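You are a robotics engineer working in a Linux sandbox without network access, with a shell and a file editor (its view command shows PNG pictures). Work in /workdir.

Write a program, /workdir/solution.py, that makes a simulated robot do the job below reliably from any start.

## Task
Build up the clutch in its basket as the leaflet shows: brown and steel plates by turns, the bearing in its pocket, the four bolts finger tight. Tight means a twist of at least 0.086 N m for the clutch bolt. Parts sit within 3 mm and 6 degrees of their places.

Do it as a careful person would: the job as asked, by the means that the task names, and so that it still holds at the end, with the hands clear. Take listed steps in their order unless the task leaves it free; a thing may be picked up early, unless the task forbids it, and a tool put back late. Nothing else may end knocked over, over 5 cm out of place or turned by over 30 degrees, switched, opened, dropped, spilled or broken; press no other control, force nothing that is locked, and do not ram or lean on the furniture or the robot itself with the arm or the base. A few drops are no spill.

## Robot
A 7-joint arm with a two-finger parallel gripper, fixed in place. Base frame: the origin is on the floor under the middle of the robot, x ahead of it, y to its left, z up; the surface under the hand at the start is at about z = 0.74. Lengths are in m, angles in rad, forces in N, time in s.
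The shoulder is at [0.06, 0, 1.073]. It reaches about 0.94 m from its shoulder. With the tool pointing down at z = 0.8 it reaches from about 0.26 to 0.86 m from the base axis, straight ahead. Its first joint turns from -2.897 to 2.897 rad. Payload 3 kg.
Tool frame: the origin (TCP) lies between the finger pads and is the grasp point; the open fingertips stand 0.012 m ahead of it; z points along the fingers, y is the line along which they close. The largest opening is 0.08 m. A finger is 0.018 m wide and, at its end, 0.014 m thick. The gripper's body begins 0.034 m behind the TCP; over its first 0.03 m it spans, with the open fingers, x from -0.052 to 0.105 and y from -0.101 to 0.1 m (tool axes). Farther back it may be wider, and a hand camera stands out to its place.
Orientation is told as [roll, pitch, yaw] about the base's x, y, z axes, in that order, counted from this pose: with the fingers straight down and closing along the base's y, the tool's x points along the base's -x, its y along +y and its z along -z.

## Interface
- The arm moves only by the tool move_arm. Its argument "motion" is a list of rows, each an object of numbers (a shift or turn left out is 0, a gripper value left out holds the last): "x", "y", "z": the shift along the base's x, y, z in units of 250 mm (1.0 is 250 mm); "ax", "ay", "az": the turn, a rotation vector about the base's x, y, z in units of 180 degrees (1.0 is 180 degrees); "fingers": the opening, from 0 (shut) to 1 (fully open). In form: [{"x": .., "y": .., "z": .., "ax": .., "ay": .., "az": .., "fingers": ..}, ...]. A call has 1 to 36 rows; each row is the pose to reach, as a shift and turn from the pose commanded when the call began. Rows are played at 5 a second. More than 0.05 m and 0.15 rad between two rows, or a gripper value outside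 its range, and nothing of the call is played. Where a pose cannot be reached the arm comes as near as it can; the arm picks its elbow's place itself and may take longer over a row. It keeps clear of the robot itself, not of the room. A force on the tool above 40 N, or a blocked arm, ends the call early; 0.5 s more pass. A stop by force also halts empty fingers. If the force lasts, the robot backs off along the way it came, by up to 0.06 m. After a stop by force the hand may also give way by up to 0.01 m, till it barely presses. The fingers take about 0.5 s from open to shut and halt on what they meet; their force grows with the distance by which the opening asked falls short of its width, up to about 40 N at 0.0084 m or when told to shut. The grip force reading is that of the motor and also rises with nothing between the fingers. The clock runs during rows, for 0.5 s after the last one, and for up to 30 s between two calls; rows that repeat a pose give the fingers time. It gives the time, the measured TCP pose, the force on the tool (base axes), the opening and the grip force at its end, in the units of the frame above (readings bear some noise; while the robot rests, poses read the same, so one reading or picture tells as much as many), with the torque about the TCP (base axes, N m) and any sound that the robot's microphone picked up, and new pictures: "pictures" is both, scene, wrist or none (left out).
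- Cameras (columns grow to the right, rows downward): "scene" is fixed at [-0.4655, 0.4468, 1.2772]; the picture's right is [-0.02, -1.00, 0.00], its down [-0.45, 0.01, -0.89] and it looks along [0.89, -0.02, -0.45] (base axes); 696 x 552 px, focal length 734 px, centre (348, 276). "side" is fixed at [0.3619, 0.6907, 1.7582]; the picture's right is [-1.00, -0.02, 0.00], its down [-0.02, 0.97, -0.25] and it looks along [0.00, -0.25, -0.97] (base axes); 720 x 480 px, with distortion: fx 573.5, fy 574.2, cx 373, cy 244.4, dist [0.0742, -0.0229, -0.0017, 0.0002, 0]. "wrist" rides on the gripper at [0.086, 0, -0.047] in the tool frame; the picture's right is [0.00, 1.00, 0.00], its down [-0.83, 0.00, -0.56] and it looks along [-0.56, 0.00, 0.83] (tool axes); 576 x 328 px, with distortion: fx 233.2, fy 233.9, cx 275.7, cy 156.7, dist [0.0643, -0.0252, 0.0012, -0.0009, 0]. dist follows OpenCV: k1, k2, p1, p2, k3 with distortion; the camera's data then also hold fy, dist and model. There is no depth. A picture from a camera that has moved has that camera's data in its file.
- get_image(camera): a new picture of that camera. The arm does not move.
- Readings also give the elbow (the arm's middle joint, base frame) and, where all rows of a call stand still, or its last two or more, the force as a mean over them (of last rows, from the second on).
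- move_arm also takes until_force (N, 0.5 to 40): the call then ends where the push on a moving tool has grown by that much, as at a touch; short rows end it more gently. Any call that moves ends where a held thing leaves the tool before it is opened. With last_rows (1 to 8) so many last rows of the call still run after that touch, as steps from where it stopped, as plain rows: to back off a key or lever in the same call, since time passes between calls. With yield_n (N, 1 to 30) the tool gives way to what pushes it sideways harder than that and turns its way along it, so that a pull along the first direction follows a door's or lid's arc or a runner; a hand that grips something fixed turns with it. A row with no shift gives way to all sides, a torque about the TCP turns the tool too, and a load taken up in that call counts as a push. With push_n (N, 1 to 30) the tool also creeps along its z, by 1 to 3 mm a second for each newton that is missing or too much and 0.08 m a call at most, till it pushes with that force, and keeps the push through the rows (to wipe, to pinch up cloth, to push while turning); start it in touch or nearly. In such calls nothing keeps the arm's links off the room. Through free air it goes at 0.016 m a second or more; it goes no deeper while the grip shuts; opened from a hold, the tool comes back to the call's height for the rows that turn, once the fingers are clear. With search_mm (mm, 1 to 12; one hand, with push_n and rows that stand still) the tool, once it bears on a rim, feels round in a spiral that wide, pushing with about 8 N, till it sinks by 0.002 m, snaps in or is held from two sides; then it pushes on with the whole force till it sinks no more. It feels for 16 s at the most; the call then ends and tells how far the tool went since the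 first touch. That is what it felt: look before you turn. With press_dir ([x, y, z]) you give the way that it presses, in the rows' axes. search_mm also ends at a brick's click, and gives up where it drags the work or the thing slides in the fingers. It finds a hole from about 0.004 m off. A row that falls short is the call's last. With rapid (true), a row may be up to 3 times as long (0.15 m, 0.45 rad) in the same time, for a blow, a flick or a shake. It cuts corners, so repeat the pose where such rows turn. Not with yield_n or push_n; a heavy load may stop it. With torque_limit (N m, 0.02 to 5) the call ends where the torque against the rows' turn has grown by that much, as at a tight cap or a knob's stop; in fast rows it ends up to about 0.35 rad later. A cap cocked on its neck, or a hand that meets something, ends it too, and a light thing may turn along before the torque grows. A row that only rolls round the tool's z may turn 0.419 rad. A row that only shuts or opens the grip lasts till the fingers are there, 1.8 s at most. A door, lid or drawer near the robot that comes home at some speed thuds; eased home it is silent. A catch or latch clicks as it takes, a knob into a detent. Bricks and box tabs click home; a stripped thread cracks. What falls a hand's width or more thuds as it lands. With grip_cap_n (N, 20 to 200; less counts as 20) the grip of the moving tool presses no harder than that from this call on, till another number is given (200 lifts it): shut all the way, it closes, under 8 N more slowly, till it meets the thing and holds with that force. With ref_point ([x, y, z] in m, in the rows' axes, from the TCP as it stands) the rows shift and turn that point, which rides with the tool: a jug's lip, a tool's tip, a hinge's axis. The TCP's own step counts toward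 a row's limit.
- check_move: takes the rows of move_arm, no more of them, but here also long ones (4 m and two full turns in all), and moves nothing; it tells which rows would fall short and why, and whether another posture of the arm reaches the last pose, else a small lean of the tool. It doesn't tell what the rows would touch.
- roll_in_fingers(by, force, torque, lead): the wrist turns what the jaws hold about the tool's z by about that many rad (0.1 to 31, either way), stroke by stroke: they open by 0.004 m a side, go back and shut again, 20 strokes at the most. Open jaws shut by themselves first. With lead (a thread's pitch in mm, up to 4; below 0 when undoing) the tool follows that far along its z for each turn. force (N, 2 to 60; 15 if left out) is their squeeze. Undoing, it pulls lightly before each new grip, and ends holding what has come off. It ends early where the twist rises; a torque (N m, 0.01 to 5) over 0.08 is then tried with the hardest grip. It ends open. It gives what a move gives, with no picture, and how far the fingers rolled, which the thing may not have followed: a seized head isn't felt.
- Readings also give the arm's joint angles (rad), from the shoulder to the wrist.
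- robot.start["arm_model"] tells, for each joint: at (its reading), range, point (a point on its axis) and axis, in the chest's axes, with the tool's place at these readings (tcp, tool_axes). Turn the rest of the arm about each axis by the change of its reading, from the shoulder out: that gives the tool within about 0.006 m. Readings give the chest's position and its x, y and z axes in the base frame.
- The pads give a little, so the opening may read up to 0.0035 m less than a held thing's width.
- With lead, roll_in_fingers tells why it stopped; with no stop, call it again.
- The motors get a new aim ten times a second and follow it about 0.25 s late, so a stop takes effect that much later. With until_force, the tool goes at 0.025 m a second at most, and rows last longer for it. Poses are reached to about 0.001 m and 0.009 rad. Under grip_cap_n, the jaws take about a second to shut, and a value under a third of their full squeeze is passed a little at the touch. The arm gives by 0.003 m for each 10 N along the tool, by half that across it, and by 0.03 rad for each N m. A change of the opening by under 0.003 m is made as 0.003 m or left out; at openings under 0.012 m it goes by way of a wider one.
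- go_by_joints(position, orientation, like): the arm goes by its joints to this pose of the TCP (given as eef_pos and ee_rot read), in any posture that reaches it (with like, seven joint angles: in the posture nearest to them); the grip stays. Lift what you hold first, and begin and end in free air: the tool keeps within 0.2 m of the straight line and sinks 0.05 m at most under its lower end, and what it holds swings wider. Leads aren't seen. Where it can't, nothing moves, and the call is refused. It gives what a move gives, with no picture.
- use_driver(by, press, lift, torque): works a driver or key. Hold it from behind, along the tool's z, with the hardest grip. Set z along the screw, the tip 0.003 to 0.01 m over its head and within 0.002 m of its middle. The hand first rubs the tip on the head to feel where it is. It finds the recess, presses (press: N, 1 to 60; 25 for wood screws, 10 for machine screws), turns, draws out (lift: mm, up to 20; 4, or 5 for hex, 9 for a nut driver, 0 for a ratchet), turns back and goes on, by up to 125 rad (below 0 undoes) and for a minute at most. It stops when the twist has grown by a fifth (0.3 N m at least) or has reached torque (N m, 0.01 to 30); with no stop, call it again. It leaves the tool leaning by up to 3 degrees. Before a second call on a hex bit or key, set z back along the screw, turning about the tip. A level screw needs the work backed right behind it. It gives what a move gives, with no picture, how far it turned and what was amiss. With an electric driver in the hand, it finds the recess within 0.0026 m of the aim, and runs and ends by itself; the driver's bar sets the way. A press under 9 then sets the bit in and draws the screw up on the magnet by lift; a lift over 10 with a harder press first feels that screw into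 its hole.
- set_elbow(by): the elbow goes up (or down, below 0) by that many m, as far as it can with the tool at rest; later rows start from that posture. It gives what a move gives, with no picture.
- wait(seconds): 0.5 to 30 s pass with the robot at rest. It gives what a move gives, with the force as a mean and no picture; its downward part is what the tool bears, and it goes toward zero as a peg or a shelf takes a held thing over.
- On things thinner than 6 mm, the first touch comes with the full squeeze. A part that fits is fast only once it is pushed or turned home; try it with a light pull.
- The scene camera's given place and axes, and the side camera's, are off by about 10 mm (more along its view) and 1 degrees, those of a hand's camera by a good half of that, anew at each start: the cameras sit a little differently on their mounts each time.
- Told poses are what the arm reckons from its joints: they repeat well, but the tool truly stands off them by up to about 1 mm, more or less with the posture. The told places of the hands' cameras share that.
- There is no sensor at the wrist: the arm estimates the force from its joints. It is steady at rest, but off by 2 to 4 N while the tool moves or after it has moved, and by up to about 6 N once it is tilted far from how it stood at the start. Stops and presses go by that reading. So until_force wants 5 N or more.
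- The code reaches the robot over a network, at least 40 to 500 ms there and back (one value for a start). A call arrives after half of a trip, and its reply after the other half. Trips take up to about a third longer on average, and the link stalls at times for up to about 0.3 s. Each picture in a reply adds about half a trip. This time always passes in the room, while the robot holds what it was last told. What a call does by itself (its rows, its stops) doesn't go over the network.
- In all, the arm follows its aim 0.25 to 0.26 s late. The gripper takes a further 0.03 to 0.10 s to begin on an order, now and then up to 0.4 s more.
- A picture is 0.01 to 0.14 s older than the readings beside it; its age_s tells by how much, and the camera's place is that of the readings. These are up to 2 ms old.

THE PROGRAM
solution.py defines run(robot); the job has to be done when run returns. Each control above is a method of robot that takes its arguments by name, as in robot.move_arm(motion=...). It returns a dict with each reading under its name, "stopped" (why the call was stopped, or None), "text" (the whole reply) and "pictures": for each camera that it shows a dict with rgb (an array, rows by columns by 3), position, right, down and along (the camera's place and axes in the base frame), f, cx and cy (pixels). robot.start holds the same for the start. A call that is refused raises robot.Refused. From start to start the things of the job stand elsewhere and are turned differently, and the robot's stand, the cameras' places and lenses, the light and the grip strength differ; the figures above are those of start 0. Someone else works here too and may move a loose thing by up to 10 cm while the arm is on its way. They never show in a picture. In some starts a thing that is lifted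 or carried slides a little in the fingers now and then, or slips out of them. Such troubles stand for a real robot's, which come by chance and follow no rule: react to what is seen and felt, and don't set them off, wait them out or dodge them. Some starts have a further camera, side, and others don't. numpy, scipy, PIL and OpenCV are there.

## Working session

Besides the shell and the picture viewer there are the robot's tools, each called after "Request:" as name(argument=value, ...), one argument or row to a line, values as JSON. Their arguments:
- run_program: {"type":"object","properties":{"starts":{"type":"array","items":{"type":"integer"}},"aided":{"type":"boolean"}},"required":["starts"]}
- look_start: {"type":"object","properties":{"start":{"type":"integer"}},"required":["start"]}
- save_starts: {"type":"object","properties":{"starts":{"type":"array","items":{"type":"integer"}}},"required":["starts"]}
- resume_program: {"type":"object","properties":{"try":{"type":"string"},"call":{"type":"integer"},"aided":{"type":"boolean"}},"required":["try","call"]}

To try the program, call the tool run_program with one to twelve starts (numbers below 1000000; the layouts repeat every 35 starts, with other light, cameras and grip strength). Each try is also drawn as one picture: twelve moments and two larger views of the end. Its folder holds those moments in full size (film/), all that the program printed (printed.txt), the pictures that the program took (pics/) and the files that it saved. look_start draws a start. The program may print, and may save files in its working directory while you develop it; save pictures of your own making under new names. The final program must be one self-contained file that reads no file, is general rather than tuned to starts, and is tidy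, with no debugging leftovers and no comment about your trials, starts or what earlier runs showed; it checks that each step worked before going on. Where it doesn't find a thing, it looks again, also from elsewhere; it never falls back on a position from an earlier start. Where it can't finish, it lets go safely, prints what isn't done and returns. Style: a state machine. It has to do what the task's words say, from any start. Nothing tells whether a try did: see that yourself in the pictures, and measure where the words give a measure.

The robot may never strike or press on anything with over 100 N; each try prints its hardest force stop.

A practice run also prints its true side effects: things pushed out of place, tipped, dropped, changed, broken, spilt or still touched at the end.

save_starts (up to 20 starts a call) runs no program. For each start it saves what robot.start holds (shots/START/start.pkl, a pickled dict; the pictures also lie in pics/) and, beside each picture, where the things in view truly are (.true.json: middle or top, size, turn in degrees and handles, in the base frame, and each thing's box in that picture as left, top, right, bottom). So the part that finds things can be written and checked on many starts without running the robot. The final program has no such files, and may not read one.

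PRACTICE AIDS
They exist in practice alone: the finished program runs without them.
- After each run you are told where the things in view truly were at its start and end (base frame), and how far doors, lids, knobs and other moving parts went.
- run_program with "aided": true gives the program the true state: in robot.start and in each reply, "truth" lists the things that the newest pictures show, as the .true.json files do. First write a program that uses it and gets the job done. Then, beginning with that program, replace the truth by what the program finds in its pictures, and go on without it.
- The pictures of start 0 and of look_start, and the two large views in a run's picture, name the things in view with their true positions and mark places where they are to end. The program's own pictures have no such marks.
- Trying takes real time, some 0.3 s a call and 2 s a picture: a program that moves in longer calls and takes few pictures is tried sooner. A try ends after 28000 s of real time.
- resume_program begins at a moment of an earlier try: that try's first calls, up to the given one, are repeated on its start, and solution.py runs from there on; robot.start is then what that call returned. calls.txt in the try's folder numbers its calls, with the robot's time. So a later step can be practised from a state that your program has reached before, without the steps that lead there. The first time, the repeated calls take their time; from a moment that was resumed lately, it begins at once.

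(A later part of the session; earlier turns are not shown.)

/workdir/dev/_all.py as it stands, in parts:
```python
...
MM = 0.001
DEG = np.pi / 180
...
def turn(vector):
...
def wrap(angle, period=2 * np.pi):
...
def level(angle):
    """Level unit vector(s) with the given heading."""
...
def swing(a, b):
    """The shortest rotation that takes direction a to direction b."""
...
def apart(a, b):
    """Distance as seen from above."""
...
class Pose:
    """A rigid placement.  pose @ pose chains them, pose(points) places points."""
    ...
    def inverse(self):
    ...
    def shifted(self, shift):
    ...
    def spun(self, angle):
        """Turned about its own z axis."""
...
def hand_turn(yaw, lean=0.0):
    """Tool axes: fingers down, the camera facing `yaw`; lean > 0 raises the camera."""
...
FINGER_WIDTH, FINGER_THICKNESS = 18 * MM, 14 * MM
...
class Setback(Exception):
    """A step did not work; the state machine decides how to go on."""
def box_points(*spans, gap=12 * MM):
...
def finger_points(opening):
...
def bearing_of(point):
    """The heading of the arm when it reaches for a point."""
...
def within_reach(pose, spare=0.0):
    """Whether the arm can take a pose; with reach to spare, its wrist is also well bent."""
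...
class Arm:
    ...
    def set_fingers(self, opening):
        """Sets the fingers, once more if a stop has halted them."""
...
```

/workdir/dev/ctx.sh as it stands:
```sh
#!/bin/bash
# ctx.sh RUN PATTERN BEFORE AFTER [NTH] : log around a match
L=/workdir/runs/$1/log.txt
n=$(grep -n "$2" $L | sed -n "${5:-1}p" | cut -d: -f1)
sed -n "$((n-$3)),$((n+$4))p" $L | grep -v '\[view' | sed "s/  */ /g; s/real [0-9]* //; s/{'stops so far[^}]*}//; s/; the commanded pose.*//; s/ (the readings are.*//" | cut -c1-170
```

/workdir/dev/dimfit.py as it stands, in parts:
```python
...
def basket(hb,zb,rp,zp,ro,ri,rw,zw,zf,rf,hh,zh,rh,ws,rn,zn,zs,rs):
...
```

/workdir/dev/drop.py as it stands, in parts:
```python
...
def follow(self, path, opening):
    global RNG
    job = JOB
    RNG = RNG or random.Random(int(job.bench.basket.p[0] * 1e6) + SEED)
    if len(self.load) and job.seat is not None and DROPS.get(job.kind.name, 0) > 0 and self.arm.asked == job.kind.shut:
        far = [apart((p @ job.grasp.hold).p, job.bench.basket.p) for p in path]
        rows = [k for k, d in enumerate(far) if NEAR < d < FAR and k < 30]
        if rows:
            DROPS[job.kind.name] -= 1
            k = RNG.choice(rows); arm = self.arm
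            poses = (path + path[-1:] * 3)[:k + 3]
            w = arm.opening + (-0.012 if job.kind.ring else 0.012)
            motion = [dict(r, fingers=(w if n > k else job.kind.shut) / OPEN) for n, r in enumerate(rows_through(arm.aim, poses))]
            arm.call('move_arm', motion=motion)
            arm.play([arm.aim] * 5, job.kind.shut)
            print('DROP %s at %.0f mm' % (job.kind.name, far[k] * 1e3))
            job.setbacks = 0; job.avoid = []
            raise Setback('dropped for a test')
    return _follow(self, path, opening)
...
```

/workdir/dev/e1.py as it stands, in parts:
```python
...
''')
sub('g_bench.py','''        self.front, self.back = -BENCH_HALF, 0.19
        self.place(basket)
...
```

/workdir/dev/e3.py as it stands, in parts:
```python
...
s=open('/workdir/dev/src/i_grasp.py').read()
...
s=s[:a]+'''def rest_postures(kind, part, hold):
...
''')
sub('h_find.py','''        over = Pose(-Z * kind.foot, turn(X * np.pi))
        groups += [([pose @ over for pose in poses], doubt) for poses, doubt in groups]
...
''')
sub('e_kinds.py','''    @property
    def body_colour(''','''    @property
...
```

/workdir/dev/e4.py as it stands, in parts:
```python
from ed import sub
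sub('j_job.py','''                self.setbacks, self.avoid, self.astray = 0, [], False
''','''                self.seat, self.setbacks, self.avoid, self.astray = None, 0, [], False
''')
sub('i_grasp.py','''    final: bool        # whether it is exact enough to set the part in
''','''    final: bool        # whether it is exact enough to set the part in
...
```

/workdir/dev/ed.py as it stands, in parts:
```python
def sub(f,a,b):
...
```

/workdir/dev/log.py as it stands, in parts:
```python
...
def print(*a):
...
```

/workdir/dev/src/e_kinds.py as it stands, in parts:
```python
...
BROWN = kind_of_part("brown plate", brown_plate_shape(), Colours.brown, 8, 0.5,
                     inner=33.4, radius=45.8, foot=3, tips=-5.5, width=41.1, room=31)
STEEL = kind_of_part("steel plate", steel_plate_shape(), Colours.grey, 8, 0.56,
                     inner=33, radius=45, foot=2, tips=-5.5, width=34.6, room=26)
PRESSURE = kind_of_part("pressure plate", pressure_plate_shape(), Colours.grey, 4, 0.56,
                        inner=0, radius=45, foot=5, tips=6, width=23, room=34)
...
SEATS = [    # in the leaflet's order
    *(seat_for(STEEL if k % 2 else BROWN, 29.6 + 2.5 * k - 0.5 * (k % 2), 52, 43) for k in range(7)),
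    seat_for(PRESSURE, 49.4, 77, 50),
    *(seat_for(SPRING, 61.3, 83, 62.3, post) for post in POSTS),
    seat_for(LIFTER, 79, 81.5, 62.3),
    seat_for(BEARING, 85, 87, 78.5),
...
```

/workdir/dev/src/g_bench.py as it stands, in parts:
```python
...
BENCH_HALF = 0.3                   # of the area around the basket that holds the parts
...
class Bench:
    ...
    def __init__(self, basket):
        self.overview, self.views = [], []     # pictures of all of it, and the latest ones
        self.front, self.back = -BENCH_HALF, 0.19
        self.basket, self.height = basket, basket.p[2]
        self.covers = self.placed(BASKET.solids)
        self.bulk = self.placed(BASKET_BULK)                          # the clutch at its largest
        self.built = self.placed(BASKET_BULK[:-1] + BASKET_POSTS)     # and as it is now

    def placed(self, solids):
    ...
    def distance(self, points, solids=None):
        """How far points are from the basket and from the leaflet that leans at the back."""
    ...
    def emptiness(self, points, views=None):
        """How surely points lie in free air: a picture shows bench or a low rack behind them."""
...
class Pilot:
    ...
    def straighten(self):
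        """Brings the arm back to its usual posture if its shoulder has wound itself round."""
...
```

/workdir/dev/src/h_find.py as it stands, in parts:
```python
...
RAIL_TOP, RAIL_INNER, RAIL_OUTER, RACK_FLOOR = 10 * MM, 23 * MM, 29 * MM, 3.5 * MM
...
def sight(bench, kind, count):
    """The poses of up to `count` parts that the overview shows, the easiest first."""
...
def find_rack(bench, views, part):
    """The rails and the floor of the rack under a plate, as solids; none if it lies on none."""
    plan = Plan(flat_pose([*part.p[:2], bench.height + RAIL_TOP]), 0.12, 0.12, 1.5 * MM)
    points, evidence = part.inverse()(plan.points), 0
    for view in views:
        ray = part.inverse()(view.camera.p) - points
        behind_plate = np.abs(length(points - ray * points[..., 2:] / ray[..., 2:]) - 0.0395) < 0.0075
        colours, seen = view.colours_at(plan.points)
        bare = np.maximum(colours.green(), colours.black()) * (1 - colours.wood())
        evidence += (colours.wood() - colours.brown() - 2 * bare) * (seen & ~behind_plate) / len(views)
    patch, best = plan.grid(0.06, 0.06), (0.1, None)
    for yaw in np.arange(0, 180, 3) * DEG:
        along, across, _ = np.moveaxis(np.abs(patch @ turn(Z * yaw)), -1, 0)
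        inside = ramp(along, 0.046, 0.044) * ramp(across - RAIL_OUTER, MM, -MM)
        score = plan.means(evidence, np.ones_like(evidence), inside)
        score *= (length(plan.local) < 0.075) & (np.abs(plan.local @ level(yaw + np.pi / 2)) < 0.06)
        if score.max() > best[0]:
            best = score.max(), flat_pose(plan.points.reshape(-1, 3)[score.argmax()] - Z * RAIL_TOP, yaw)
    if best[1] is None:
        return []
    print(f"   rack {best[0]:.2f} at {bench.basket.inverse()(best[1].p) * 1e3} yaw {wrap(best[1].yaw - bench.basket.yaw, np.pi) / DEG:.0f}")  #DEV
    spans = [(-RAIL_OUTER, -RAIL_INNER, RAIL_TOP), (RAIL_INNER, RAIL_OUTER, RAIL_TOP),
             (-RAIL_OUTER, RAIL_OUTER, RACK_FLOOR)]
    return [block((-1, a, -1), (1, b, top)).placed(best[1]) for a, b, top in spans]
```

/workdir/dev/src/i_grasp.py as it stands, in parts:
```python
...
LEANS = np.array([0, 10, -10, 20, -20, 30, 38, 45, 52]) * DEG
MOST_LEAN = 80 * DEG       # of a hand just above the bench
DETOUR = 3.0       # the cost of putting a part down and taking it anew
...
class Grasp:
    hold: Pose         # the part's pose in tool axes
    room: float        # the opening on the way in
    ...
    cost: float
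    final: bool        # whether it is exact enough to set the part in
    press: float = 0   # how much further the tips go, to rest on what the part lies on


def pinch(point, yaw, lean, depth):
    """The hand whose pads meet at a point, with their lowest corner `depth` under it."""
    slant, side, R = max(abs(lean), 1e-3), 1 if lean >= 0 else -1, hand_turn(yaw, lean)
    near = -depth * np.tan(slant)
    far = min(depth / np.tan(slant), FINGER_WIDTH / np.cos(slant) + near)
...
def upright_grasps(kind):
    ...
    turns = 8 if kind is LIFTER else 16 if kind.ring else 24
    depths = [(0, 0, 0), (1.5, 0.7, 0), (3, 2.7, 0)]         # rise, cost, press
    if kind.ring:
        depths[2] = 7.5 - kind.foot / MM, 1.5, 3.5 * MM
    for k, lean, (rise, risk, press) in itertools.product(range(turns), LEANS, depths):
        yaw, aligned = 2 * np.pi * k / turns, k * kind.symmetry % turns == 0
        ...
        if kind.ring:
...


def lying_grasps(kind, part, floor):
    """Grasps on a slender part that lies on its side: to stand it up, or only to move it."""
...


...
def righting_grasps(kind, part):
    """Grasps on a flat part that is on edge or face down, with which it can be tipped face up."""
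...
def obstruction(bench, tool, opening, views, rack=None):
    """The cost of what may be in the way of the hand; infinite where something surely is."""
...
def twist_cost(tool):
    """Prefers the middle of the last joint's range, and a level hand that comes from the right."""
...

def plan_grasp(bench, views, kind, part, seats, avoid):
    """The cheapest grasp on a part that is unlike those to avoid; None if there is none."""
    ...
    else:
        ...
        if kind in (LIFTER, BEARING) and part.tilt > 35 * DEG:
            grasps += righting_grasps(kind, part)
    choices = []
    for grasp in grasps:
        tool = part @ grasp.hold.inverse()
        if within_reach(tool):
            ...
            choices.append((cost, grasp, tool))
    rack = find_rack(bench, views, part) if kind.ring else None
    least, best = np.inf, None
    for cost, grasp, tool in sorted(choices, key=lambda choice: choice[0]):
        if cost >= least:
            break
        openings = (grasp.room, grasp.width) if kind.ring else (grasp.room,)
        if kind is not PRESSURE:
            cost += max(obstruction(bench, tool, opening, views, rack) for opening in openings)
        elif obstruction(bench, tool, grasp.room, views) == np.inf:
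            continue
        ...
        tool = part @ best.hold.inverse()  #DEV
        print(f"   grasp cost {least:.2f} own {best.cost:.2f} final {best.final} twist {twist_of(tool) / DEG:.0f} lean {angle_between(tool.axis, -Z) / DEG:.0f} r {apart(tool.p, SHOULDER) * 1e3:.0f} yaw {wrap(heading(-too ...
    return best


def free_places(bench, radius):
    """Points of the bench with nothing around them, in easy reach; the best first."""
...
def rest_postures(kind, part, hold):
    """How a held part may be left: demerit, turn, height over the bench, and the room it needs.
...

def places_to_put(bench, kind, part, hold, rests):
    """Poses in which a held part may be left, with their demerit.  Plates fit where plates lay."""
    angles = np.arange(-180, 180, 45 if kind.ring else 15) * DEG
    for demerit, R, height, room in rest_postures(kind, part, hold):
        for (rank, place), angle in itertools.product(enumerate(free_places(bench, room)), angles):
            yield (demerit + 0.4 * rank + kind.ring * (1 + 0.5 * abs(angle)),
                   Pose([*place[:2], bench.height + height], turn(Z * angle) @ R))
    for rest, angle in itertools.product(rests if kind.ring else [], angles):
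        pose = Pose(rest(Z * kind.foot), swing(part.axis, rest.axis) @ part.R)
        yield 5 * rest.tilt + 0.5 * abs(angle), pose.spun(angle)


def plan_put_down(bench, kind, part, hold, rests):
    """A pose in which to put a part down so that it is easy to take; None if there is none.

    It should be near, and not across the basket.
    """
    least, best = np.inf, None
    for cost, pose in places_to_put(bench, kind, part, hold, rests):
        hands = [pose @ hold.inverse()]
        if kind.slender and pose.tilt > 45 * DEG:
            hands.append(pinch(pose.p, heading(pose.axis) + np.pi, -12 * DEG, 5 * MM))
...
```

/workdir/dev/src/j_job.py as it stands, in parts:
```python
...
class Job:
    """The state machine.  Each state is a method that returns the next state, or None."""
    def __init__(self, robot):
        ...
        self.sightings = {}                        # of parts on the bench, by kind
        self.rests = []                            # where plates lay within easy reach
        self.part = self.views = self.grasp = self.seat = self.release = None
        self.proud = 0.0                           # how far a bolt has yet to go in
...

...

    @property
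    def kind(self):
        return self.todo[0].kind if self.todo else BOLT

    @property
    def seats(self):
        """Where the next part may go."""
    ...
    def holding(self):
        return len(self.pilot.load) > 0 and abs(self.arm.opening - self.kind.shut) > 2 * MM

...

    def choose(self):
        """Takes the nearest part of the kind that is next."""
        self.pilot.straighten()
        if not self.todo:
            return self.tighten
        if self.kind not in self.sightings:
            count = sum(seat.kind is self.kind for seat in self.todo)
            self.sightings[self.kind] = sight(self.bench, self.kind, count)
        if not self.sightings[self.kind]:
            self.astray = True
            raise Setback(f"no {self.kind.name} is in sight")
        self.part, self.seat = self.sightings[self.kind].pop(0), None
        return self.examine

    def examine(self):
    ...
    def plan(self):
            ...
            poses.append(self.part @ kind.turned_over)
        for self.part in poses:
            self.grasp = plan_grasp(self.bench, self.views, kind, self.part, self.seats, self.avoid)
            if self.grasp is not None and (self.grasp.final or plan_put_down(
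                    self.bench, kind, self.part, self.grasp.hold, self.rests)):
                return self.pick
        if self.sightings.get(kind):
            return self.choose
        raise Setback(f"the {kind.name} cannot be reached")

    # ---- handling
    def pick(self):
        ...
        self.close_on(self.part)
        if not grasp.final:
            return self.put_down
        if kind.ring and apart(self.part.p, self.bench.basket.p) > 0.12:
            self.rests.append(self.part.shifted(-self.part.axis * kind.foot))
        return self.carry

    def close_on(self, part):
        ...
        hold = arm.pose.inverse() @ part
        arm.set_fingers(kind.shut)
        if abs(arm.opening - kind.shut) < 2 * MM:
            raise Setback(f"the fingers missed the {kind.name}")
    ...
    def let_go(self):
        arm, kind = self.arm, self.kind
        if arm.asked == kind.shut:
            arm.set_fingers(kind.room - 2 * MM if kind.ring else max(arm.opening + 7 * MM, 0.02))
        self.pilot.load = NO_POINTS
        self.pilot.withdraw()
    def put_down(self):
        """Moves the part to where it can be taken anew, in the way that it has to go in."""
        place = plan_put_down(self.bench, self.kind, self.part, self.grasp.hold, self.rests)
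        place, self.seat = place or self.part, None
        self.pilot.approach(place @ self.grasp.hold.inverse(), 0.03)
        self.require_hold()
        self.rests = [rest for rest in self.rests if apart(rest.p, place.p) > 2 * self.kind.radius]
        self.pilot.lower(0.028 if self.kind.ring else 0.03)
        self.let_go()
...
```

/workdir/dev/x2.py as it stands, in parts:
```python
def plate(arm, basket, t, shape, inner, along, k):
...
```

```bash
cd /workdir/dev; cat > e5.py <<'EOF'
from ed import sub
# kinds
sub('e_kinds.py','''    @property
    def shut(self):
        """The opening to ask for in order to hold it."""
        return 50 * MM if self.ring else 0

''','')
# grasps
sub('i_grasp.py','''    press: float = 0   # how much further the tips go, to rest on what the part lies on
''','''    press: float = 0   # how much further the tips go, to rest on what the part lies on

    @property
    def shut(self):
        """The opening to ask for in order to hold the part."""
        return 50 * MM if self.room < self.width else 0
''')
sub('i_grasp.py','''    depths = [(0, 0, 0), (1.5, 0.7, 0), (3, 2.7, 0)]         # rise, cost, press
    if kind.ring:
        depths[2] = 7.5 - kind.foot / MM, 1.5, 3.5 * MM
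''','''    depths = [(0, 0, 0), (1.5, 0.7, 0), (3, 2.7, 0)]         # rise, cost, press
    if kind.ring:                  # the fingers' backs slip off the thin plates unless they go deep
        depths[2:] = [(4.5, 2.5, 3.5 * MM)] if kind is BROWN else []
''')
sub('i_grasp.py','''def lying_grasps(kind, part, floor):''','''def band_grasps(kind):
    """Grasps across the band of a ring, which only serve to move it."""
    x, y, _ = kind.shape.points.T
    band = x[(x > 0) & (np.abs(y) < FINGER_WIDTH / 2)]
    depths = [(-kind.tips, 1, 0), (kind.foot - 2 * MM, 3, 3.5 * MM)]       # tips, cost, press
    for k, side, (depth, cost, press) in itertools.product(range(8), (1, -1), depths):
        point = level(k * 45 * DEG) * (band.min() + band.max()) / 2
        hand = pinch(point, (k * 45 + side * 90) * DEG, 0, depth)
        yield Grasp(hand.inverse(), np.ptp(band) + 8 * MM, np.ptp(band), cost, False, press)


def lying_grasps(kind, part, floor):''')
sub('i_grasp.py','''def plan_grasp(bench, views, kind, part, seats, avoid):''','''def plan_grasp(bench, views, kind, part, rack, seats, avoid):''')
sub('i_grasp.py','''            grasps += righting_grasps(kind, part)
''','''            grasps += righting_grasps(kind, part)
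        if kind.ring:
            grasps += band_grasps(kind)
''')
sub('i_grasp.py','''    rack = find_rack(bench, views, part) if kind.ring else None
''','')
sub('i_grasp.py','''        openings = (grasp.room, grasp.width) if kind.ring else (grasp.room,)
        if kind is not PRESSURE:
            cost += max(obstruction(bench, tool, opening, views, rack) for opening in openings)
''','''        openings = (grasp.room, grasp.width) if kind.ring else (grasp.room,)
        if kind is not PRESSURE:
            cost += max(obstruction(bench, tool, opening, views, solids) for opening in openings)
''')
sub('i_grasp.py','''    least, best = np.inf, None
    for cost, grasp, tool in sorted(choices''','''    solids = rack_solids(rack) if kind.ring else None
    least, best = np.inf, None
    for cost, grasp, tool in sorted(choices''')
sub('i_grasp.py','obstruction(bench, tool, best.room, views, rack)','obstruction(bench, tool, best.room, views, solids)')
sub('i_grasp.py','''def places_to_put(bench, kind, part, hold, rests):
    """Poses in which a held part may be left, with their demerit.  Plates fit where plates lay."""
    angles = np.arange(-180, 180, 45 if kind.ring else 15) * DEG
    for demerit, R, height, room in rest_postures(kind, part, hold):
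        for (rank, place), angle in itertools.product(enumerate(free_places(bench, room)), angles):
            yield (demerit + 0.4 * rank + kind.ring * (1 + 0.5 * abs(angle)),
                   Pose([*place[:2], bench.height + height], turn(Z * angle) @ R))
    for rest, angle in itertools.product(rests if kind.ring else [], angles):
        pose = Pose(rest(Z * kind.foot), swing(part.axis, rest.axis) @ part.R)
        yield 5 * rest.tilt + 0.5 * abs(angle), pose.spun(angle)


def plan_put_down(bench, kind, part, hold, rests):
    """A pose in which to put a part down so that it is easy to take; None if there is none.

    It should be near, and not across the basket.
    """
    least, best = np.inf, None
    for cost, pose in places_to_put(bench, kind, part, hold, rests):
        hands = [pose @ hold.inverse()]
''','''def places_on_bench(bench, kind, part, hold):
    """Poses in which a held part may be left on the bare bench, with their demerit."""
    for demerit, R, height, room in rest_postures(kind, part, hold):
        for (rank, place), angle in itertools.product(enumerate(free_places(bench, room)), TURNS):
            yield (demerit + 0.4 * rank,
                   Pose([*place[:2], bench.height + height], turn(Z * angle) @ R))


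def places_on_racks(bench, kind, grasp, plates):
    """Poses in which a held plate lies squarely on a rack, clear of the other plates."""
    fingers = grasp.hold.inverse()(np.vstack([finger_points(grasp.room), finger_points(grasp.width)]))
    fingers = fingers[fingers[:, 2] < 0]
    floor = box_points((-0.042, 0.042), (-0.015, 0.015), (2 * MM, 2 * MM), gap=0.03)
    for rack, along in itertools.product(bench.racks, np.arange(-0.09, 0.1, 0.015)):
        rest = rack @ Pose(X * along)
        if bench.emptiness(rest(floor)[None]).max() < 0.5 \\
                and all(apart(rest.p, plate.p) > 0.11 for plate in plates):
            for angle in TURNS:
                pose = rest.shifted(Z * (RAIL_TOP + kind.foot)).spun(angle)
                if min(rail.distance(pose(fingers)).min() for rail in rack_solids(rack)) > -0.5 * MM:
                    yield 4 * abs(along) + 0.5 * abs(np.sin(4 * angle)), pose


def plan_put_down(bench, kind, part, grasp, plates):
    """A pose in which to put a part down so that it is easy to take; None if there is none.

    It should be near, and not across the basket.
    """
    least, best = np.inf, None
    for cost, pose in places_on_racks(bench, kind, grasp, plates) if kind.ring \\
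            else places_on_bench(bench, kind, part, grasp.hold):
        hands = [pose @ grasp.hold.inverse()]
        if kind.ring:
            hands.append(Pose(pose.p + level(bearing_of(pose.p)) * 0.02, hand_turn(bearing_of(pose.p))))
''')
sub('i_grasp.py','''MOST_LEAN = ''','''TURNS = np.arange(-180, 180, 15) * DEG
MOST_LEAN = ''')
# racks
sub('h_find.py','''    """The rails and the floor of the rack under a plate, as solids; none if it lies on none."""''','''    """The pose of the rack under a plate, with x along its rails; None if it lies on none."""''')
sub('h_find.py','''    if best[1] is None:
        return []
    print(f"   rack {best[0]:.2f} at {bench.basket.inverse()(best[1].p) * 1e3} yaw {wrap(best[1].yaw - bench.basket.yaw, np.pi) / DEG:.0f}")  #DEV
''','''    if best[1] is not None: print(f"   rack {best[0]:.2f} at {bench.basket.inverse()(best[1].p) * 1e3} yaw {wrap(best[1].yaw - bench.basket.yaw, np.pi) / DEG:.0f}")  #DEV
    return best[1]


def rack_solids(rack):
    """The rails and the floor of a rack, if there is one."""
''')
sub('h_find.py','''.placed(best[1]) for a, b, top in spans]''','''.placed(rack) for a, b, top in spans if rack]''')
sub('g_bench.py','''        self.front, self.back = -BENCH_HALF, 0.19
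''','''        self.racks = []                        # poses of the racks on which plates were found
        self.front, self.back = -BENCH_HALF, 0.19
''')
# job
sub('j_job.py','''        self.rests = []                            # where plates lay within easy reach
''','')
sub('j_job.py','abs(self.arm.opening - self.kind.shut) > 2 * MM','abs(self.arm.opening - self.grasp.shut) > 2 * MM')
sub('j_job.py','''    def choose(self):
        """Takes the nearest part of the kind that is next."""
        self.pilot.straighten()
        if not self.todo:
            return self.tighten
        if self.kind not in self.sightings:
            count = sum(seat.kind is self.kind for seat in self.todo)
            self.sightings[self.kind] = sight(self.bench, self.kind, count)
        if not self.sightings[self.kind]:
            self.astray = True
            raise Setback(f"no {self.kind.name} is in sight")
        self.part, self.seat = self.sightings[self.kind].pop(0), None
        return self.examine
''','''    def sighted(self, kind):
        """The parts of a kind that lie on the bench, as far as the last survey tells."""
        if kind not in self.sightings:
            self.sightings[kind] = sight(self.bench, kind, sum(s.kind is kind for s in self.todo))
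        return self.sightings[kind]

    def choose(self):
        """Takes the easiest part of the kind that is next, and another one after a setback."""
        self.pilot.straighten()
        if not self.todo:
            return self.tighten
        parts = self.sighted(self.kind)
        if not parts:
            self.astray = True
            raise Setback(f"no {self.kind.name} is in sight")
        self.part, self.seat = parts.pop(self.setbacks % len(parts)), None
        return self.examine
''')
sub('j_job.py','''        for self.part in poses:
            self.grasp = plan_grasp(self.bench, self.views, kind, self.part, self.seats, self.avoid)
            if self.grasp is not None and (self.grasp.final or plan_put_down(
                    self.bench, kind, self.part, self.grasp.hold, self.rests)):
                return self.pick
        if self.sightings.get(kind):
            return self.choose
        raise Setback(f"the {kind.name} cannot be reached")
''','''        rack = find_rack(self.bench, self.views, self.part) if kind.ring else None
        if rack is not None:
            self.bench.racks.append(rack)
        for self.part in poses:
            self.grasp = plan_grasp(self.bench, self.views, kind, self.part, rack, self.seats, self.avoid)
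            if self.grasp is not None and (self.grasp.final or self.place_to_put()):
                return self.pick
        raise Setback(f"the {kind.name} cannot be reached")

    def place_to_put(self):
        plates = self.sighted(BROWN) + self.sighted(STEEL) if self.kind.ring else []
        return plan_put_down(self.bench, self.kind, self.part, self.grasp, plates)
''')
sub('j_job.py','''        if not grasp.final:
            return self.put_down
        if kind.ring and apart(self.part.p, self.bench.basket.p) > 0.12:
            self.rests.append(self.part.shifted(-self.part.axis * kind.foot))
        return self.carry
''','''        return self.carry if grasp.final else self.put_down
''')
sub('j_job.py','''        arm.set_fingers(kind.shut)
        if abs(arm.opening - kind.shut) < 2 * MM:''','''        arm.set_fingers(grasp.shut)
        if abs(arm.opening - grasp.shut) < 2 * MM:''')
sub('j_job.py','''        arm, kind = self.arm, self.kind
        if arm.asked == kind.shut:
            arm.set_fingers(kind.room - 2 * MM if kind.ring else max(arm.opening + 7 * MM, 0.02))
''','''        arm, grasp = self.arm, self.grasp
        if grasp is not None and arm.asked == grasp.shut:
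            arm.set_fingers(grasp.room - 2 * MM if grasp.shut else max(arm.opening + 7 * MM, 0.02))
''')
sub('j_job.py','''        place = plan_put_down(self.bench, self.kind, self.part, self.grasp.hold, self.rests)
        place, self.seat = place or self.part, None
''','''        place, self.seat = self.place_to_put() or self.part, None
''')
sub('j_job.py','''        self.rests = [rest for rest in self.rests if apart(rest.p, place.p) > 2 * self.kind.radius]
''','')
EOF
python3 e5.py; sed -i 's/job\.kind\.shut/job.grasp.shut/g; s/-0.012 if job.kind.ring else/-0.012 if job.grasp.shut else/' drop.py
cat > press.py <<'EOF'
# test: every steel plate and the second brown one is first put on the bare bench (if there is room)
_pick = Job.pick
MOVED = set()
def pick(self):
    nxt = _pick(self)
    key = len(self.todo)
    if (self.kind is STEEL or key == 16) and key not in MOVED and self.grasp.final:
        MOVED.add(key)
        c = [(d + twist_cost(p @ self.grasp.hold.inverse()) + 5 * apart(p.p, self.part.p), k, p) for k, (d, p) in enumerate(places_on_bench(self.bench, self.kind, self.part, self.grasp.hold)) if within_reach(p @ self.grasp.hold.inverse())]
        if c:
            print('   TEST bare bench')
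            self.place_to_put = lambda: (delattr(self, 'place_to_put'), min(c)[2])[1]
            return self.put_down
    return nxt
Job.pick = pick
_choose = Job.choose
def choose(self):
    if len(SEATS) - len(self.todo) >= 7: return self.finish
    return _choose(self)
Job.choose = choose
MAX_SETBACKS = 5
EOF
python3 build.py log.py press.py; python3 -c "import sys; sys.path.insert(0,'/workdir'); import solution; print(len(solution.SEATS))"; rm -f log.txt
```

```text
18
```

Request:
run_program(
  starts=[17,31,34],
  aided=true,
)

```text
start 17: the program ran to its end; ended at 717 s after 338 calls; force stops 0; side effects: none; picture: runs/031_start17/film.png
truly, at the start (base frame, m): friction plate middle [0.235, 0.365, 0.752], turned -37.0 degrees; steel plate middle [0.373, 0.215, 0.747], turned -38.0 degrees; friction plate middle [0.09, 0.535, 0.752], turned -45.0 degrees; steel plate middle [0.499, 0.313, 0.751], turned -43.0 degrees; friction plate middle [0.184, 0.629, 0.752], turned -45.0 degrees; steel plate middle [0.615, 0.418, 0.749], turned -44.0 degrees; friction plate middle [0.278, 0.723, 0.752], turned -45.0 degrees; pressure plate middle [0.467, 0.594, 0.749], turned -47.0 degrees; clutch spring middle [0.376, 0.616, 0.752], turned -70.0 degrees; clutch spring middle [0.232, 0.507, 0.752], turned -138.0 degrees; clutch spring middle [0.399, 0.708, 0.752], turned -45.0 degrees; clutch spring middle [0.425, 0.675, 0.752], turned -55.0 degrees; lifter plate middle [0.15, 0.445, 0.752], turned -57.0 degrees; release bearing middle [0.335, 0.323, 0.745], turned -107.0 degrees; clutch bolt middle [0.36, 0.384, 0.748], turned 55.0 degrees; clutch bolt middle [0.409, 0.418, 0.748], turned 96.0 degrees
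truly, at the end (base frame, m): friction plate middle [0.35, 0.481, 0.767], turned -45.0 degrees; steel plate middle [0.35, 0.482, 0.77], turned 90.0 degrees; friction plate middle [0.35, 0.481, 0.772], turned -1.0 degrees; steel plate middle [0.35, 0.481, 0.775], turned -90.0 degrees; friction plate middle [0.35, 0.481, 0.778], turned -45.0 degrees; steel plate middle [0.35, 0.481, 0.78], turned 0.0 degrees; friction plate middle [0.35, 0.482, 0.783], turned -45.0 degrees; pressure plate middle [0.467, 0.594, 0.749], turned -47.0 degrees; clutch spring middle [0.376, 0.616, 0.752], turned -70.0 degrees; clutch spring middle [0.232, 0.507, 0.752], turned -138.0 degrees; clutch spring middle [0.399, 0.708, 0.752], turned -45.0 degrees; clutch spring middle [0.425, 0.675, 0.752], turned -55.0 degrees; lifter plate middle [0.15, 0.445, 0.752], turned -57.0 degrees; release bearing middle [0.335, 0.323, 0.745], turned -107.0 degrees; clutch bolt middle [0.36, 0.384, 0.748], turned 55.0 degrees; clutch bolt middle [0.409, 0.418, 0.748], turned 96.0 degrees
The clutch is built up and its bolts are tight. (t 717)

start 31: the program ran to its end; ended at 650 s after 376 calls; force stops 2, the hardest at 40 N; side effects: none; picture: runs/031_start31/film.png
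truly, at the start (base frame, m): friction plate middle [0.281, 0.413, 0.752], turned -45.0 degrees; steel plate middle [0.459, 0.217, 0.749], turned -30.0 degrees; friction plate middle [0.125, 0.571, 0.752], turned -45.0 degrees; steel plate middle [0.526, 0.336, 0.751], turned -44.0 degrees; friction plate middle [0.219, 0.665, 0.752], turned -45.0 degrees; steel plate middle [0.657, 0.478, 0.748], turned -37.0 degrees; friction plate middle [0.309, 0.758, 0.752], turned -45.0 degrees; pressure plate middle [0.398, 0.654, 0.749], turned -159.0 degrees; clutch spring middle [0.498, 0.557, 0.752], turned -83.0 degrees; clutch spring middle [0.487, 0.62, 0.752], turned -8.0 degrees; clutch spring middle [0.461, 0.734, 0.752], turned 25.0 degrees; clutch spring middle [0.307, 0.596, 0.752], turned 87.0 degrees; lifter plate middle [0.173, 0.469, 0.75], turned -53.0 degrees; release bearing middle [0.342, 0.225, 0.745], turned 173.0 degrees; clutch bolt middle [0.385, 0.425, 0.748], turned -134.0 degrees; clutch bolt middle [0.478, 0.4, 0.748], turned -82.0 degrees
truly, at the end (base frame, m): friction plate middle [0.385, 0.517, 0.767], turned 45.0 degrees; steel plate middle [0.385, 0.517, 0.775], turned 91.0 degrees; friction plate middle [0.386, 0.518, 0.773], turned -45.0 degrees; steel plate middle [0.385, 0.517, 0.77], turned -45.0 degrees; friction plate middle [0.385, 0.517, 0.778], turned -44.0 degrees; steel plate middle [0.385, 0.517, 0.78], turned -44.0 degrees; friction plate middle [0.386, 0.517, 0.783], turned -45.0 degrees; pressure plate middle [0.398, 0.654, 0.749], turned -159.0 degrees; clutch spring middle [0.498, 0.557, 0.752], turned -83.0 degrees; clutch spring middle [0.487, 0.62, 0.752], turned -8.0 degrees; clutch spring middle [0.461,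 0.734, 0.752], turned 25.0 degrees; clutch spring middle [0.307, 0.596, 0.752], turned 87.0 degrees; lifter plate middle [0.173, 0.469, 0.75], turned -53.0 degrees; release bearing middle [0.342, 0.225, 0.745], turned 173.0 degrees; clutch bolt middle [0.385, 0.425, 0.748], turned -134.0 degrees; clutch bolt middle [0.478, 0.4, 0.748], turned -82.0 degrees
The clutch is built up and its bolts are tight. (t 650)

start 34: the program ran to its end; ended at 551 s after 267 calls; force stops 0; side effects: none; picture: runs/031_start34/film.png
truly, at the start (base frame, m): friction plate middle [0.439, 0.331, 0.752], turned -88.0 degrees; steel plate middle [0.428, 0.112, 0.751], turned -87.0 degrees; friction plate middle [0.443, 0.551, 0.752], turned -92.0 degrees; steel plate middle [0.565, 0.117, 0.751], turned -90.0 degrees; friction plate middle [0.575, 0.565, 0.752], turned -90.0 degrees; steel plate middle [0.72, 0.147, 0.747], turned -89.0 degrees; friction plate middle [0.708, 0.565, 0.752], turned -90.0 degrees; pressure plate middle [0.73, 0.45, 0.749], turned 177.0 degrees; clutch spring middle [0.388, 0.424, 0.752], turned 88.0 degrees; clutch spring middle [0.542, 0.45, 0.752], turned 0.0 degrees; clutch spring middle [0.688, 0.364, 0.752], turned 62.0 degrees; clutch spring middle [0.733, 0.356, 0.752], turned 128.0 degrees; lifter plate middle [0.441, 0.451, 0.753], turned -92.0 degrees; release bearing middle [0.44, 0.237, 0.745], turned 56.0 degrees; clutch bolt middle [0.534, 0.264, 0.748], turned -55.0 degrees; clutch bolt middle [0.577, 0.268, 0.748], turned -17.0 degrees
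truly, at the end (base frame, m): friction plate middle [0.588, 0.343, 0.767], turned 0.0 degrees; steel plate middle [0.588, 0.343, 0.77], turned -90.0 degrees; friction plate middle [0.589, 0.342, 0.773], turned 180.0 degrees; steel plate middle [0.588, 0.343, 0.775], turned -91.0 degrees; friction plate middle [0.588, 0.342, 0.778], turned -90.0 degrees; steel plate middle [0.588, 0.342, 0.78], turned -45.0 degrees; friction plate middle [0.588, 0.343, 0.783], turned -90.0 degrees; pressure plate middle [0.73, 0.45, 0.749], turned 177.0 degrees; clutch spring middle [0.388, 0.424, 0.752], turned 88.0 degrees; clutch spring middle [0.542, 0.45, 0.752], turned 0.0 degrees; clutch spring middle [0.688, 0.364, 0.752], turned 62.0 degrees; clutch spring middle [0.733, 0.356, 0.752], turned 128.0 degrees; lifter plate middle [0.441, 0.451, 0.753], turned -92.0 degrees; release bearing middle [0.44, 0.237, 0.745], turned 56.0 degrees; clutch bolt middle [0.534, 0.264, 0.748], turned -55.0 degrees; clutch bolt middle [0.577, 0.268, 0.748], turned -17.0 degrees
Setback: the brown plate has slipped out of the fingers (t 422)
The clutch is built up and its bolts are tight. (t 551)
```

```bash
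cd /workdir/dev; python3 pr.py 031 14
```

```text
031_start17
   brown [-163.45 -0.55 12.78] tilt 0.3 | tip 7.5 err 0. Fz  0.6 w 31.3 | tip 7.6 err 0.1 Fz  0.5 w 42.8 
   steel [-172.53 -204.19 7.84] tilt 7.6 | tip 2.5 err -0.1 Fz  -0.9 w 22.7 | tip 2.5 err -0.1 Fz  -0.1 w 13.3 
   steel [-142.83 -226.09 12.42] tilt 0.2 | tip 6.1 err -0.3 Fz  -2.1 w 26.6 | tip 6.1 err -0.3 Fz  -2.2 w 36.0 
   steel [ 53.75 125.32 2.37] tilt 0.3 | tip 0.4 err 2.1 Fz  1.9 w 22.3 | tip 0.4 err 2.1 Fz  4.2 w 13.3 
   steel [-146.42 -0.92 11.6 ] tilt 0.3 | tip 6.6 err 0.3 Fz  -0.6 w 26.3 | tip 6.5 err 0.2 Fz  -0.6 w 36.0 
   brown [-145.75 221.98 12.82] tilt 0.4 | tip 7.6 err 0.4 Fz  0.2 w 31.3 | tip 7.6 err 0.4 Fz  0.5 w 42.8 
   brown [ 53.73 126.37 3.21] tilt 0.4 | tip 0.5 err 2.2 Fz  4.2 w 31.0 | tip 0.6 err 2.3 Fz  -0.5 w 42.5 
   steel [ -14.25 -224.3 12.06] tilt 0.2 | tip 7.3 err 0.3 Fz  -1.0 w 25.9 | tip 7.2 err 0.2 Fz  -0.8 w 36.0 
   steel [ 54.25 125.48 2.54] tilt 0.1 | tip 0.5 err 2.1 Fz  3.4 w 22.7 | tip 0.5 err 2.1 Fz  4.5 w 13.0 
   steel [-132.62 220.31 12.15] tilt 0.1 | tip 6.8 err 0.6 Fz  0.1 w 25.9 | tip 6.8 err 0.6 Fz  -0.1 w 36.0 
   brown [-12.85 221.74 13.17] tilt 0.3 | tip 7.1 err 0. Fz  -1.8 w 31.3 | tip 7.1 err 0. Fz  -1.9 w 42.8 
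   steel [ 142.78 -232.98 10.36] tilt 10.3 | tip 6.1 err -0.3 Fz  1.3 w 25.9 | tip 6.2 err -0.2 Fz  1.7 w 36.0 
   steel [ 54.76 125.68 2.3 ] tilt 0.1 | tip 0.6 err 2.1 Fz  3.6 w 23.0 | tip 0.6 err 0. Fz  3.5 w 13.0 
   steel [-87.19 219.1 12.24] tilt 0.1 | tip 7.0 err 0.2 Fz  1.6 w 26.3 | tip 7.1 err 0.3 Fz  1.7 w 36.0 
031_start31
   brown [-146.99 -0.32 13.44] tilt 0.1 | tip 7.9 err 0.1 Fz  0.8 w 31.0 | tip 7.9 err 0.1 Fz  0.8 w 42.8 
   steel [ -28.14 -228.02 12.21] tilt 0.1 | tip 6.6 err 0.1 Fz  -0.4 w 25.9 | tip 6.6 err 0.1 Fz  -0.5 w 36.7 
   steel [-138.3 -132.42 2.23] tilt 0.2 | tip 0.7 err 2.1 Fz  5.4 w 22.3 | tip 0.7 err 2.1 Fz  -0.7 w 13.0 
   steel [-149.12 -2.86 12.06] tilt 0.1 | tip 6.7 err -0.1 Fz  -0.3 w 25.9 | tip 6.7 err -0.1 Fz  -0.4 w 36.7 
   brown [-146.01 221.58 13.44] tilt 0.2 | tip 8.5 err 0.1 Fz  1.1 w 31.0 | tip 8.5 err 0.1 Fz  1.5 w 42.8 
   brown [-137.62 -131.33 3.58] tilt 0.1 | tip 0.9 err 2.1 Fz  0.4 w 31.0 | tip 0.9 err 0. Fz  0.6 w 42.8 
   steel [-160.11 -264.86 10.04] tilt 10.5 | tip 7.1 err -0.4 Fz  0.0 w 26.3 | tip 7.4 err -0.1 Fz  0.1 w 44.6 
   steel [-125.93 -227.5 11.78] tilt 0.3 | tip 6.9 err 0.5 Fz  0.2 w 25.9 | tip 6.7 err 0.3 Fz  1.9 w 36.7 
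   steel [-137.66 -131.62 2.47] tilt 0.2 | tip 0.8 err 2.5 Fz  4.0 w 22.7 | tip 0.8 err 2.5 Fz  5.4 w 13.3 
   steel [-125.77 -226.09 11.86] tilt 0.1 | tip 6.5 err 0.8 Fz  0.3 w 26.3 | tip 6.5 err 0.8 Fz  0.3 w 36.7 
   brown [-13.15 221.64 13.19] tilt 0.3 | tip 8.2 err 0.5 Fz  0.8 w 31.3 | tip 8.3 err 0.6 Fz  0.8 w 43.2 
   steel [ 165.02 -219.61 8.6 ] tilt 8.8 | tip 9.0 err 0. Fz  1.1 w 23.0 | tip 9.1 err 0.1 Fz  1.1 w 13.3 
   steel [ 91.27 -226.32 12.03] tilt 0.1 | tip 6.0 err 0.1 Fz  0.3 w 26.3 | tip 6.0 err 0.1 Fz  0.4 w 36.7 
   steel [-137.49 -132.5 2.42] tilt 0.2 | tip 0.8 err 2. Fz  4.0 w 22.7 | tip 0.8 err 2. Fz  4.6 w 13.3 
031_start34
   brown [-149.29 -12.53 12.97] tilt 0.1 | tip 7.5 err 0.2 Fz  1.4 w 30.7 | tip 7.6 err 0.3 Fz  1.4 w 42.9 
   steel [-159.95 -230.82 12.42] tilt 0.2 | tip 7.2 err 0.5 Fz  1.0 w 26.4 | tip 7.2 err 0.5 Fz  1.2 w 36.9 
   brown [-144.67 207.3 13.12] tilt 0.1 | tip 7.5 err 0. Fz  0.4 w 31.2 | tip 7.6 err 0.1 Fz  0.4 w 43.2 
   steel [ -22.79 -225.95 12.12] tilt 0.2 | tip 6.8 err 0.3 Fz  -0.5 w 25.7 | tip 6.9 err 0.4 Fz  -0.4 w 36.9 
   brown [-12.87 221.97 12.96] tilt 0.2 | tip 7.6 err 0. Fz  1.9 w 30.7 | tip 7.7 err 0.1 Fz  1.8 w 42.9 
   steel [ 132.22 -195.91 7.78] tilt 7.9 | tip 5.5 err 0.5 Fz  1.2 w 22.4 | tip 5.7 err 0.7 Fz  1.5 w 13.3 
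   steel [ 94.35 -226.1 11.9 ] tilt 0.1 | tip 7.1 err 0.5 Fz  1.1 w 25.6 | tip 7.1 err 0.5 Fz  1.2 w 36.9 
   brown [119.89 222.18 13.11] tilt 0.1 | tip 11.3 err -0.2 Fz  0.9 w 30.9 | tip 12.3 err 0.8 Fz  1.1 w 43.2 
   brown [-67.41 198.04 13.16] tilt 0.2 | tip 7.6 err 0.2 Fz  0.5 w 30.9 | tip 7.6 err 0.2 Fz  0.5 w 43.0 
```

```bash
cd /workdir/dev; grep -n -B6 -A3 'force' ../runs/031_start31/log.txt | cut -c1-220 | sed 's/  */ /g' | head -50; echo; ./ctx.sh 031_start34 'slipped' 22 30 | cut -c1-200 | sed 's/  */ /g'
```

```text
96- [t 108.3 real 79 n11 p [526.8 335. 758.3] err [ 0.2 -0.5 0.1 0. 0. 0. ] F [2.2, 0.9, -0.4, -0.04] w 25.9 g 0 ]
97- [t 114.1 real 84 n2 p [526.8 335. 758.3] err [ 0.2 -0.5 0.1 0. 0. 0. ] F [2.1, 1.1, -0.5, -0.04] w 36.7 g 0 ]
98- [t 115.5 real 85 n4 p [526.6 335.1 783.4] err [ 0. -0.4 0.2 0. 0. 0. ] F [2.5, 1.0, -2.7, -0.18] w 36.7 g 0 ]
99- TEST bare bench
100-put_down t 116
101- [t 120.3 real 89 n19 p [381.1 325.5 777.9] err [ 0. 0.1 -0.2 -2.5 -3.2 -3.6] F [1.8, 1.9, -1.9, -0.14] w 36.7 g 0 ]
102: [t 123.2 real 92 n12 p [381.2 325.2 752.3] err [ 0.1 -0.3 2.4 -2. 2. 0. ] F [1.5, 0.7, -0.5, 0.17] w 36.7 g 0 stopped in row 11: the force on the tool changed by as much as was asked; the commanded pose now l
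103- [t 124.4 real 93 n2 p [381.1 325.2 752.3] err [-0.1 0. 0. 0. 0. 0. ] F [1.6, 1.1, -0.9, 0.16] w 23.8 g 0 ]
104- [t 126.0 real 93 n5 p [381.6 325.2 792.4] err [0.4 0. 0.1 0. 0. 0. ] F [1.5, 0.5, -1.8, 0.05] w 23.8 g 0 ]
105-examine t 126
--
113-pick t 132
114- [t 136.7 real 101 n11 p [413.1 345.7 783.8] err [-0.7 -0.3 -0.1 2.3 1. -1.2] F [1.5, 0.6, 0.5, 0.12] w 22.7 g 0 ]
115- [view 24]
116- hover q 0.94 n 156 moved [ 0.08 -0.04 -0.06 2.17 -1.26 -0.47]
117- [t 138.3 real 102 n4 p [414.2 345.6 783.9] err [ 0.1 -0.1 0.1 0. 0. 0. ] F [0.9, 0.6, 0.2, 0.18] w 22.7 g 0 ]
118- [t 141.7 real 104 n14 p [414.4 345.4 752.4] err [ 0.3 -0.3 2.1 0. -2.8 -0. ] F [0.2, -0.9, 5.4, 0.12] w 22.3 g 0 ]
119: [t 142.5 real 105 n2 p [414.2 345.9 752.4] err [ 0.1 0.2 2.1 0. -2.8 2. ] F [1.9, 0.7, -0.7, -0.06] w 13.0 g 42 stopped in row 1: the force on the tool passed its limit at 40 N (the readings are from after th
120- [t 143.5 real 106 n2 p [413.9 345.8 752.5] err [-0.3 -0.1 0.1 1.4 -1.4 -0. ] F [1.6, 1.4, -1.2, -0.09] w 13.0 g 42 ]
121- [t 144.9 real 107 n4 p [414.1 345.7 777.2] err [-0.1 -0.2 -0.2 1.4 -1.4 -0. ] F [1.2, 0.4, -2.4, -0.02] w 13.0 g 42 ]
122-put_down t 145
--
179- [t 212.6 real 156 n2 p [125.6 570. 760.2] err [-0.1 0.2 0.1 0. 0. 0. ] F [2.0, 0.1, 1.5, 0.05] w 42.8 g 0 ]
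180- [t 213.9 real 157 n4 p [125.5 569.9 784.6] err [-0.2 0.1 -0.5 0. 0. 0. ] F [1.1, 0.4, -1.6, 0.0] w 42.8 g 0 ]
181- TEST bare bench
182-put_down t 214
183- [t 221.9 real 164 n35 p [380.9 325.8 779.7] err [-0.2 -0. -0.1 4.8 3.9 5.4] F [1.3, 1.5, 0.7, -0.06] w 42.8 g 0 ]
184- [t 224.9 real 167 n12 p [381.3 326.3 752.4] err [ 0.4 0.5 0.7 0. -4. -0. ] F [1.8, 1.4, 1.6, 0.06] w 42.8 g 0 ]
185: [t 225.8 real 168 n2 p [380.5 326.7 752.5] err [-0.4 0.9 0.8 -1. -4. -0. ] F [1.2, 1.0, -0.8, 0.14] w 27.7 g 0 stopped in row 1: the force on the tool passed its limit at 40 N (the readings are from after the 
186- [t 226.8 real 168 n2 p [380.6 326.7 752.3] err [ 0.1 0. -0.2 1. 0. 0. ] F [0.9, 0.9, -0.7, 0.1] w 27.7 g 0 ]
187- [t 228.4 real 169 n5 p [380.4 326.4 792.2] err [-0.1 -0.3 -0.3 0. 0. 0. ] F [2.0, 1.4, -2.7, -0.06] w 27.7 g 0 ]
188-examine t 228
--
195- grasp cost 3.39 own 2.50 final True twist 45 lean 0 r 458 yaw 45 room 31 obstruction 0.00 tips 2.5
196-pick t 234
197- [t 237.7 real 176 n5 p [380.7 326.4 783. ] err [-0.1 -0.2 -0.3 -8.3 1. -1.7] F [2.9, 1.7, -1.4, -0.09] w 31.0 g 0 ]
198- [view 36]
199- hover q 0.80 n 150 moved [ 0.06 -0.19 -0.15 0.99 1.88 0.3 ]
200- [t 239.2 real 177 n4 p [380.7 326.4 783. ] err [0. 0. 0. 2.3 5. 0. ] F [2.6, 1.9, -2.1, -0.13] w 31.0 g 0 ]
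201: [t 242.2 real 178 n13 p [381.3 326.4 752.6] err [0.6 0. 2.1 2.3 5. 0. ] F [2.3, 0.5, 0.4, 0.07] w 31.0 g 0 stopped in row 12: the force on the tool changed by as much as was asked; the commanded pose now lies on
202- [t 248.0 real 183 n2 p [381.3 326.4 752.6] err [0. 0. 0. 0. 0. 0.] F [2.5, 0.8, 0.6, 0.06] w 42.8 g 0 ]
203- [t 249.4 real 184 n4 p [380.7 326.2 777.1] err [-0.6 -0.2 -0.5 0. 0. 0. ] F [3.8, 1.2, -2.9, -0.07] w 42.8 g 0 ]
204-carry t 249
--
262- [t 312.1 real 230 n11 p [457.7 267.3 758.6] err [0. 0.8 0.5 0. 0. 0. ] F [0.6, -0.1, 0.2, 0.03] w 25.9 g 0 ]
263- [t 317.9 real 236 n2 p [457.7 267.3 758.4] err [0. 0.8 0.3 0. 0. 0. ] F [0.3, -0.2, 1.9, 0.02] w 36.7 g 0 ]
264- [t 319.2 real 237 n4 p [457.6 266.5 782.8] err [-0.1 0. -0.3 0. 0. 0. ] F [1.5, 1.3, -1.7, -0.19] w 36.7 g 0 ]
265- TEST bare bench
266-put_down t 319
267- [t 322.6 real 241 n12 p [381.7 326.3 778.5] err [ 0.6 0.4 -0. 6.3 -3. -1.6] F [1.0, 0.2, -1.7, -0.12] w 36.7 g 0 ]

 seated q 0.69 n 128 off [-0.19 -0.68 0.2 -0.57 -0.97 -1.97]
 face 1.00 n 43
choose t 389
examine t 389
 [t 394.8 n19 p [668.4 567.3 817.7] err [ 0.4 -0. 0.1 1.7 -0.1 -0.9] F [-0.6, 0.6, -0.6, -0.06] w 80.0 g 0 ]
 [t 398.9 n11 p [688.3 546.9 815.8] err [-0.3 -0.5 -0.2 -1.3 1.5 0.8] F [0.6, 1.8, 0.3, -0.03] w 80.0 g 0 ]
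 measure brown plate q 0.77 at [119.89 222.18 13.11] tilt 0.1
plan t 399
 rack 0.42 at [ 94.39 222.14 0. ] yaw 0
 grasp cost 6.79 own 3.55 final False twist 184 lean 30 r 859 yaw -135 room 31 obstruction 0.00 tips 12.1
pick t 399
 [t 404.1 n6 p [707.8 564.2 786.9] err [-0. 0.4 -0. -0.9 -1.3 -0.7] F [-0.1, 1.4, -0.2, -0.02] w 30.9 g 0 ]
 hover q 0.78 n 118 moved [-0.02 0.33 0.1 -1.03 0.89 0.05]
 [t 407.6 n10 p [707.2 564.3 763.2] err [-0.6 0.1 -0.2 0. 0. 0. ] F [0.0, 0.6, 0.9, -0.03] w 30.9 g 0 ]
 [t 413.6 n2 p [704.5 567.8 764.2] err [-3.3 3.6 0.8 4.5 1.6 4.5] F [-5.1, 8.1, 1.1, -0.18] w 43.2 g 0 ]
 [t 415.4 n4 p [707.7 563.7 788.3] err [-0.1 -0.5 -0.1 0. 0. 0. ] F [-0.3, 1.0, -1.3, -0.04] w 43.4 g 0 ]
put_down t 415
 [t 422.2 n24 p [444.8 565.4 792.5] err [-0.3 -0.1 -0.5 -1.7 -5.8 5.5] F [-0.8, 0.9, 0.6, 0.12] w 50.1 g 0 ]
Setback: the brown plate has slipped out of the fingers
recover t 422
 [t 425.4 n2 p [444.8 565.4 792.6] err [0. 0. 0. 0. 0. 0.] F [-0.7, 1.1, 0.6, 0.11] w 29.0 g 0 ]
 [t 426.9 n3 p [444.7 565.6 807.9] err [-0.1 0.2 0.3 0. 0. 0. ] F [-0.8, 1.1, -0.2, -0.04] w 29.0 g 0 ]
search_basket t 427
 [t 431.5 n16 p [585.4 325.5 882.6] err [ 0.3 -0.4 0.4 0.6 2.9 1.6] F [-0.4, 1.1, -0.3, 0.06] w 80.0 g 0 ]
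 [t 437.0 n17 p [604. 339.9 882.3] err [-0.2 0.6 0.1 -2.2 -0.6 -2.2] F [-0.7, 0.6, -1.5, 0.04] w 80.0 g 0 ]
 [t 445.0 n29 p [572.1 344.5 882.5] err [ 0.4 -0.6 0.3 1.5 -2.4 0.4] F [-0.1, 1.3, 0.4, -0.07] w 80.0 g 0 ]
 [t 448.8 n9 p [626. 333.7 875.1] err [-0.4 0.3 -0.7 -4.6 -1.1 0. ] F [0.3, 0.6, 0.4, 0.07] w 80.0 g 0 ]
 [t 453.2 n12 p [574.3 332.6 882.7] err [-0.1 -0.1 0.5 1.7 4.7 1. ] F [-0.2, 1.2, 0.8, -0.07] w 80.0 g 0 ]
 stray brown plate q 0.33 n 217 cloud [ -15. -105. 17.5] at [ -12.28 -104.8 24.02] tilt 71.3
survey t 453
 [t 462.9 n14 p [414.4 515.9 883.7] err [-0. 0.1 -0.1 -4.7 -2.6 -1. ] F [0.8, 0.4, 0.4, 0.04] w 80.0 g 0 ]
 [t 467.0 n11 p [413.6 345.4 884.2] err [-0.1 0.3 0.4 0.2 3. 7. ] F [-0.2, 1.8, 0.4, 0.1] w 80.0 g 0 ]
 [t 471.2 n11 p [417.2 178.4 883.8] err [ 0.6 -0.5 0. 3.4 2.9 0.8] F [-1.2, 1.3, -0.3, 0.05] w 80.0 g 0 ]
 [t 476.2 n15 p [677.1 162. 890.3] err [-0.5 0.6 -0.2 -6.3 -3.2 -4. ] F [-1.7, 2.0, 0.2, 0.05] w 80.0 g 0 ]
 [t 480.7 n12 p [678. 340.8 890.1] err [ 0. -0.6 -0.4 5.3 4.7 -2.3] F [-0.2, 1.6, 0.7, 0.05] w 80.0 g 0 ]
 [t 489.1 n31 p [678.5 523.3 891. ] err [0.4 0.6 0.5 5.2 4.6 0.1] F [-0.7, 0.8, -0.9, -0.06] w 80.0 g 0 ]
choose t 489
 measure brown plate q 0.66 at [-67.54 198.03 12.28] tilt 0.2
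```

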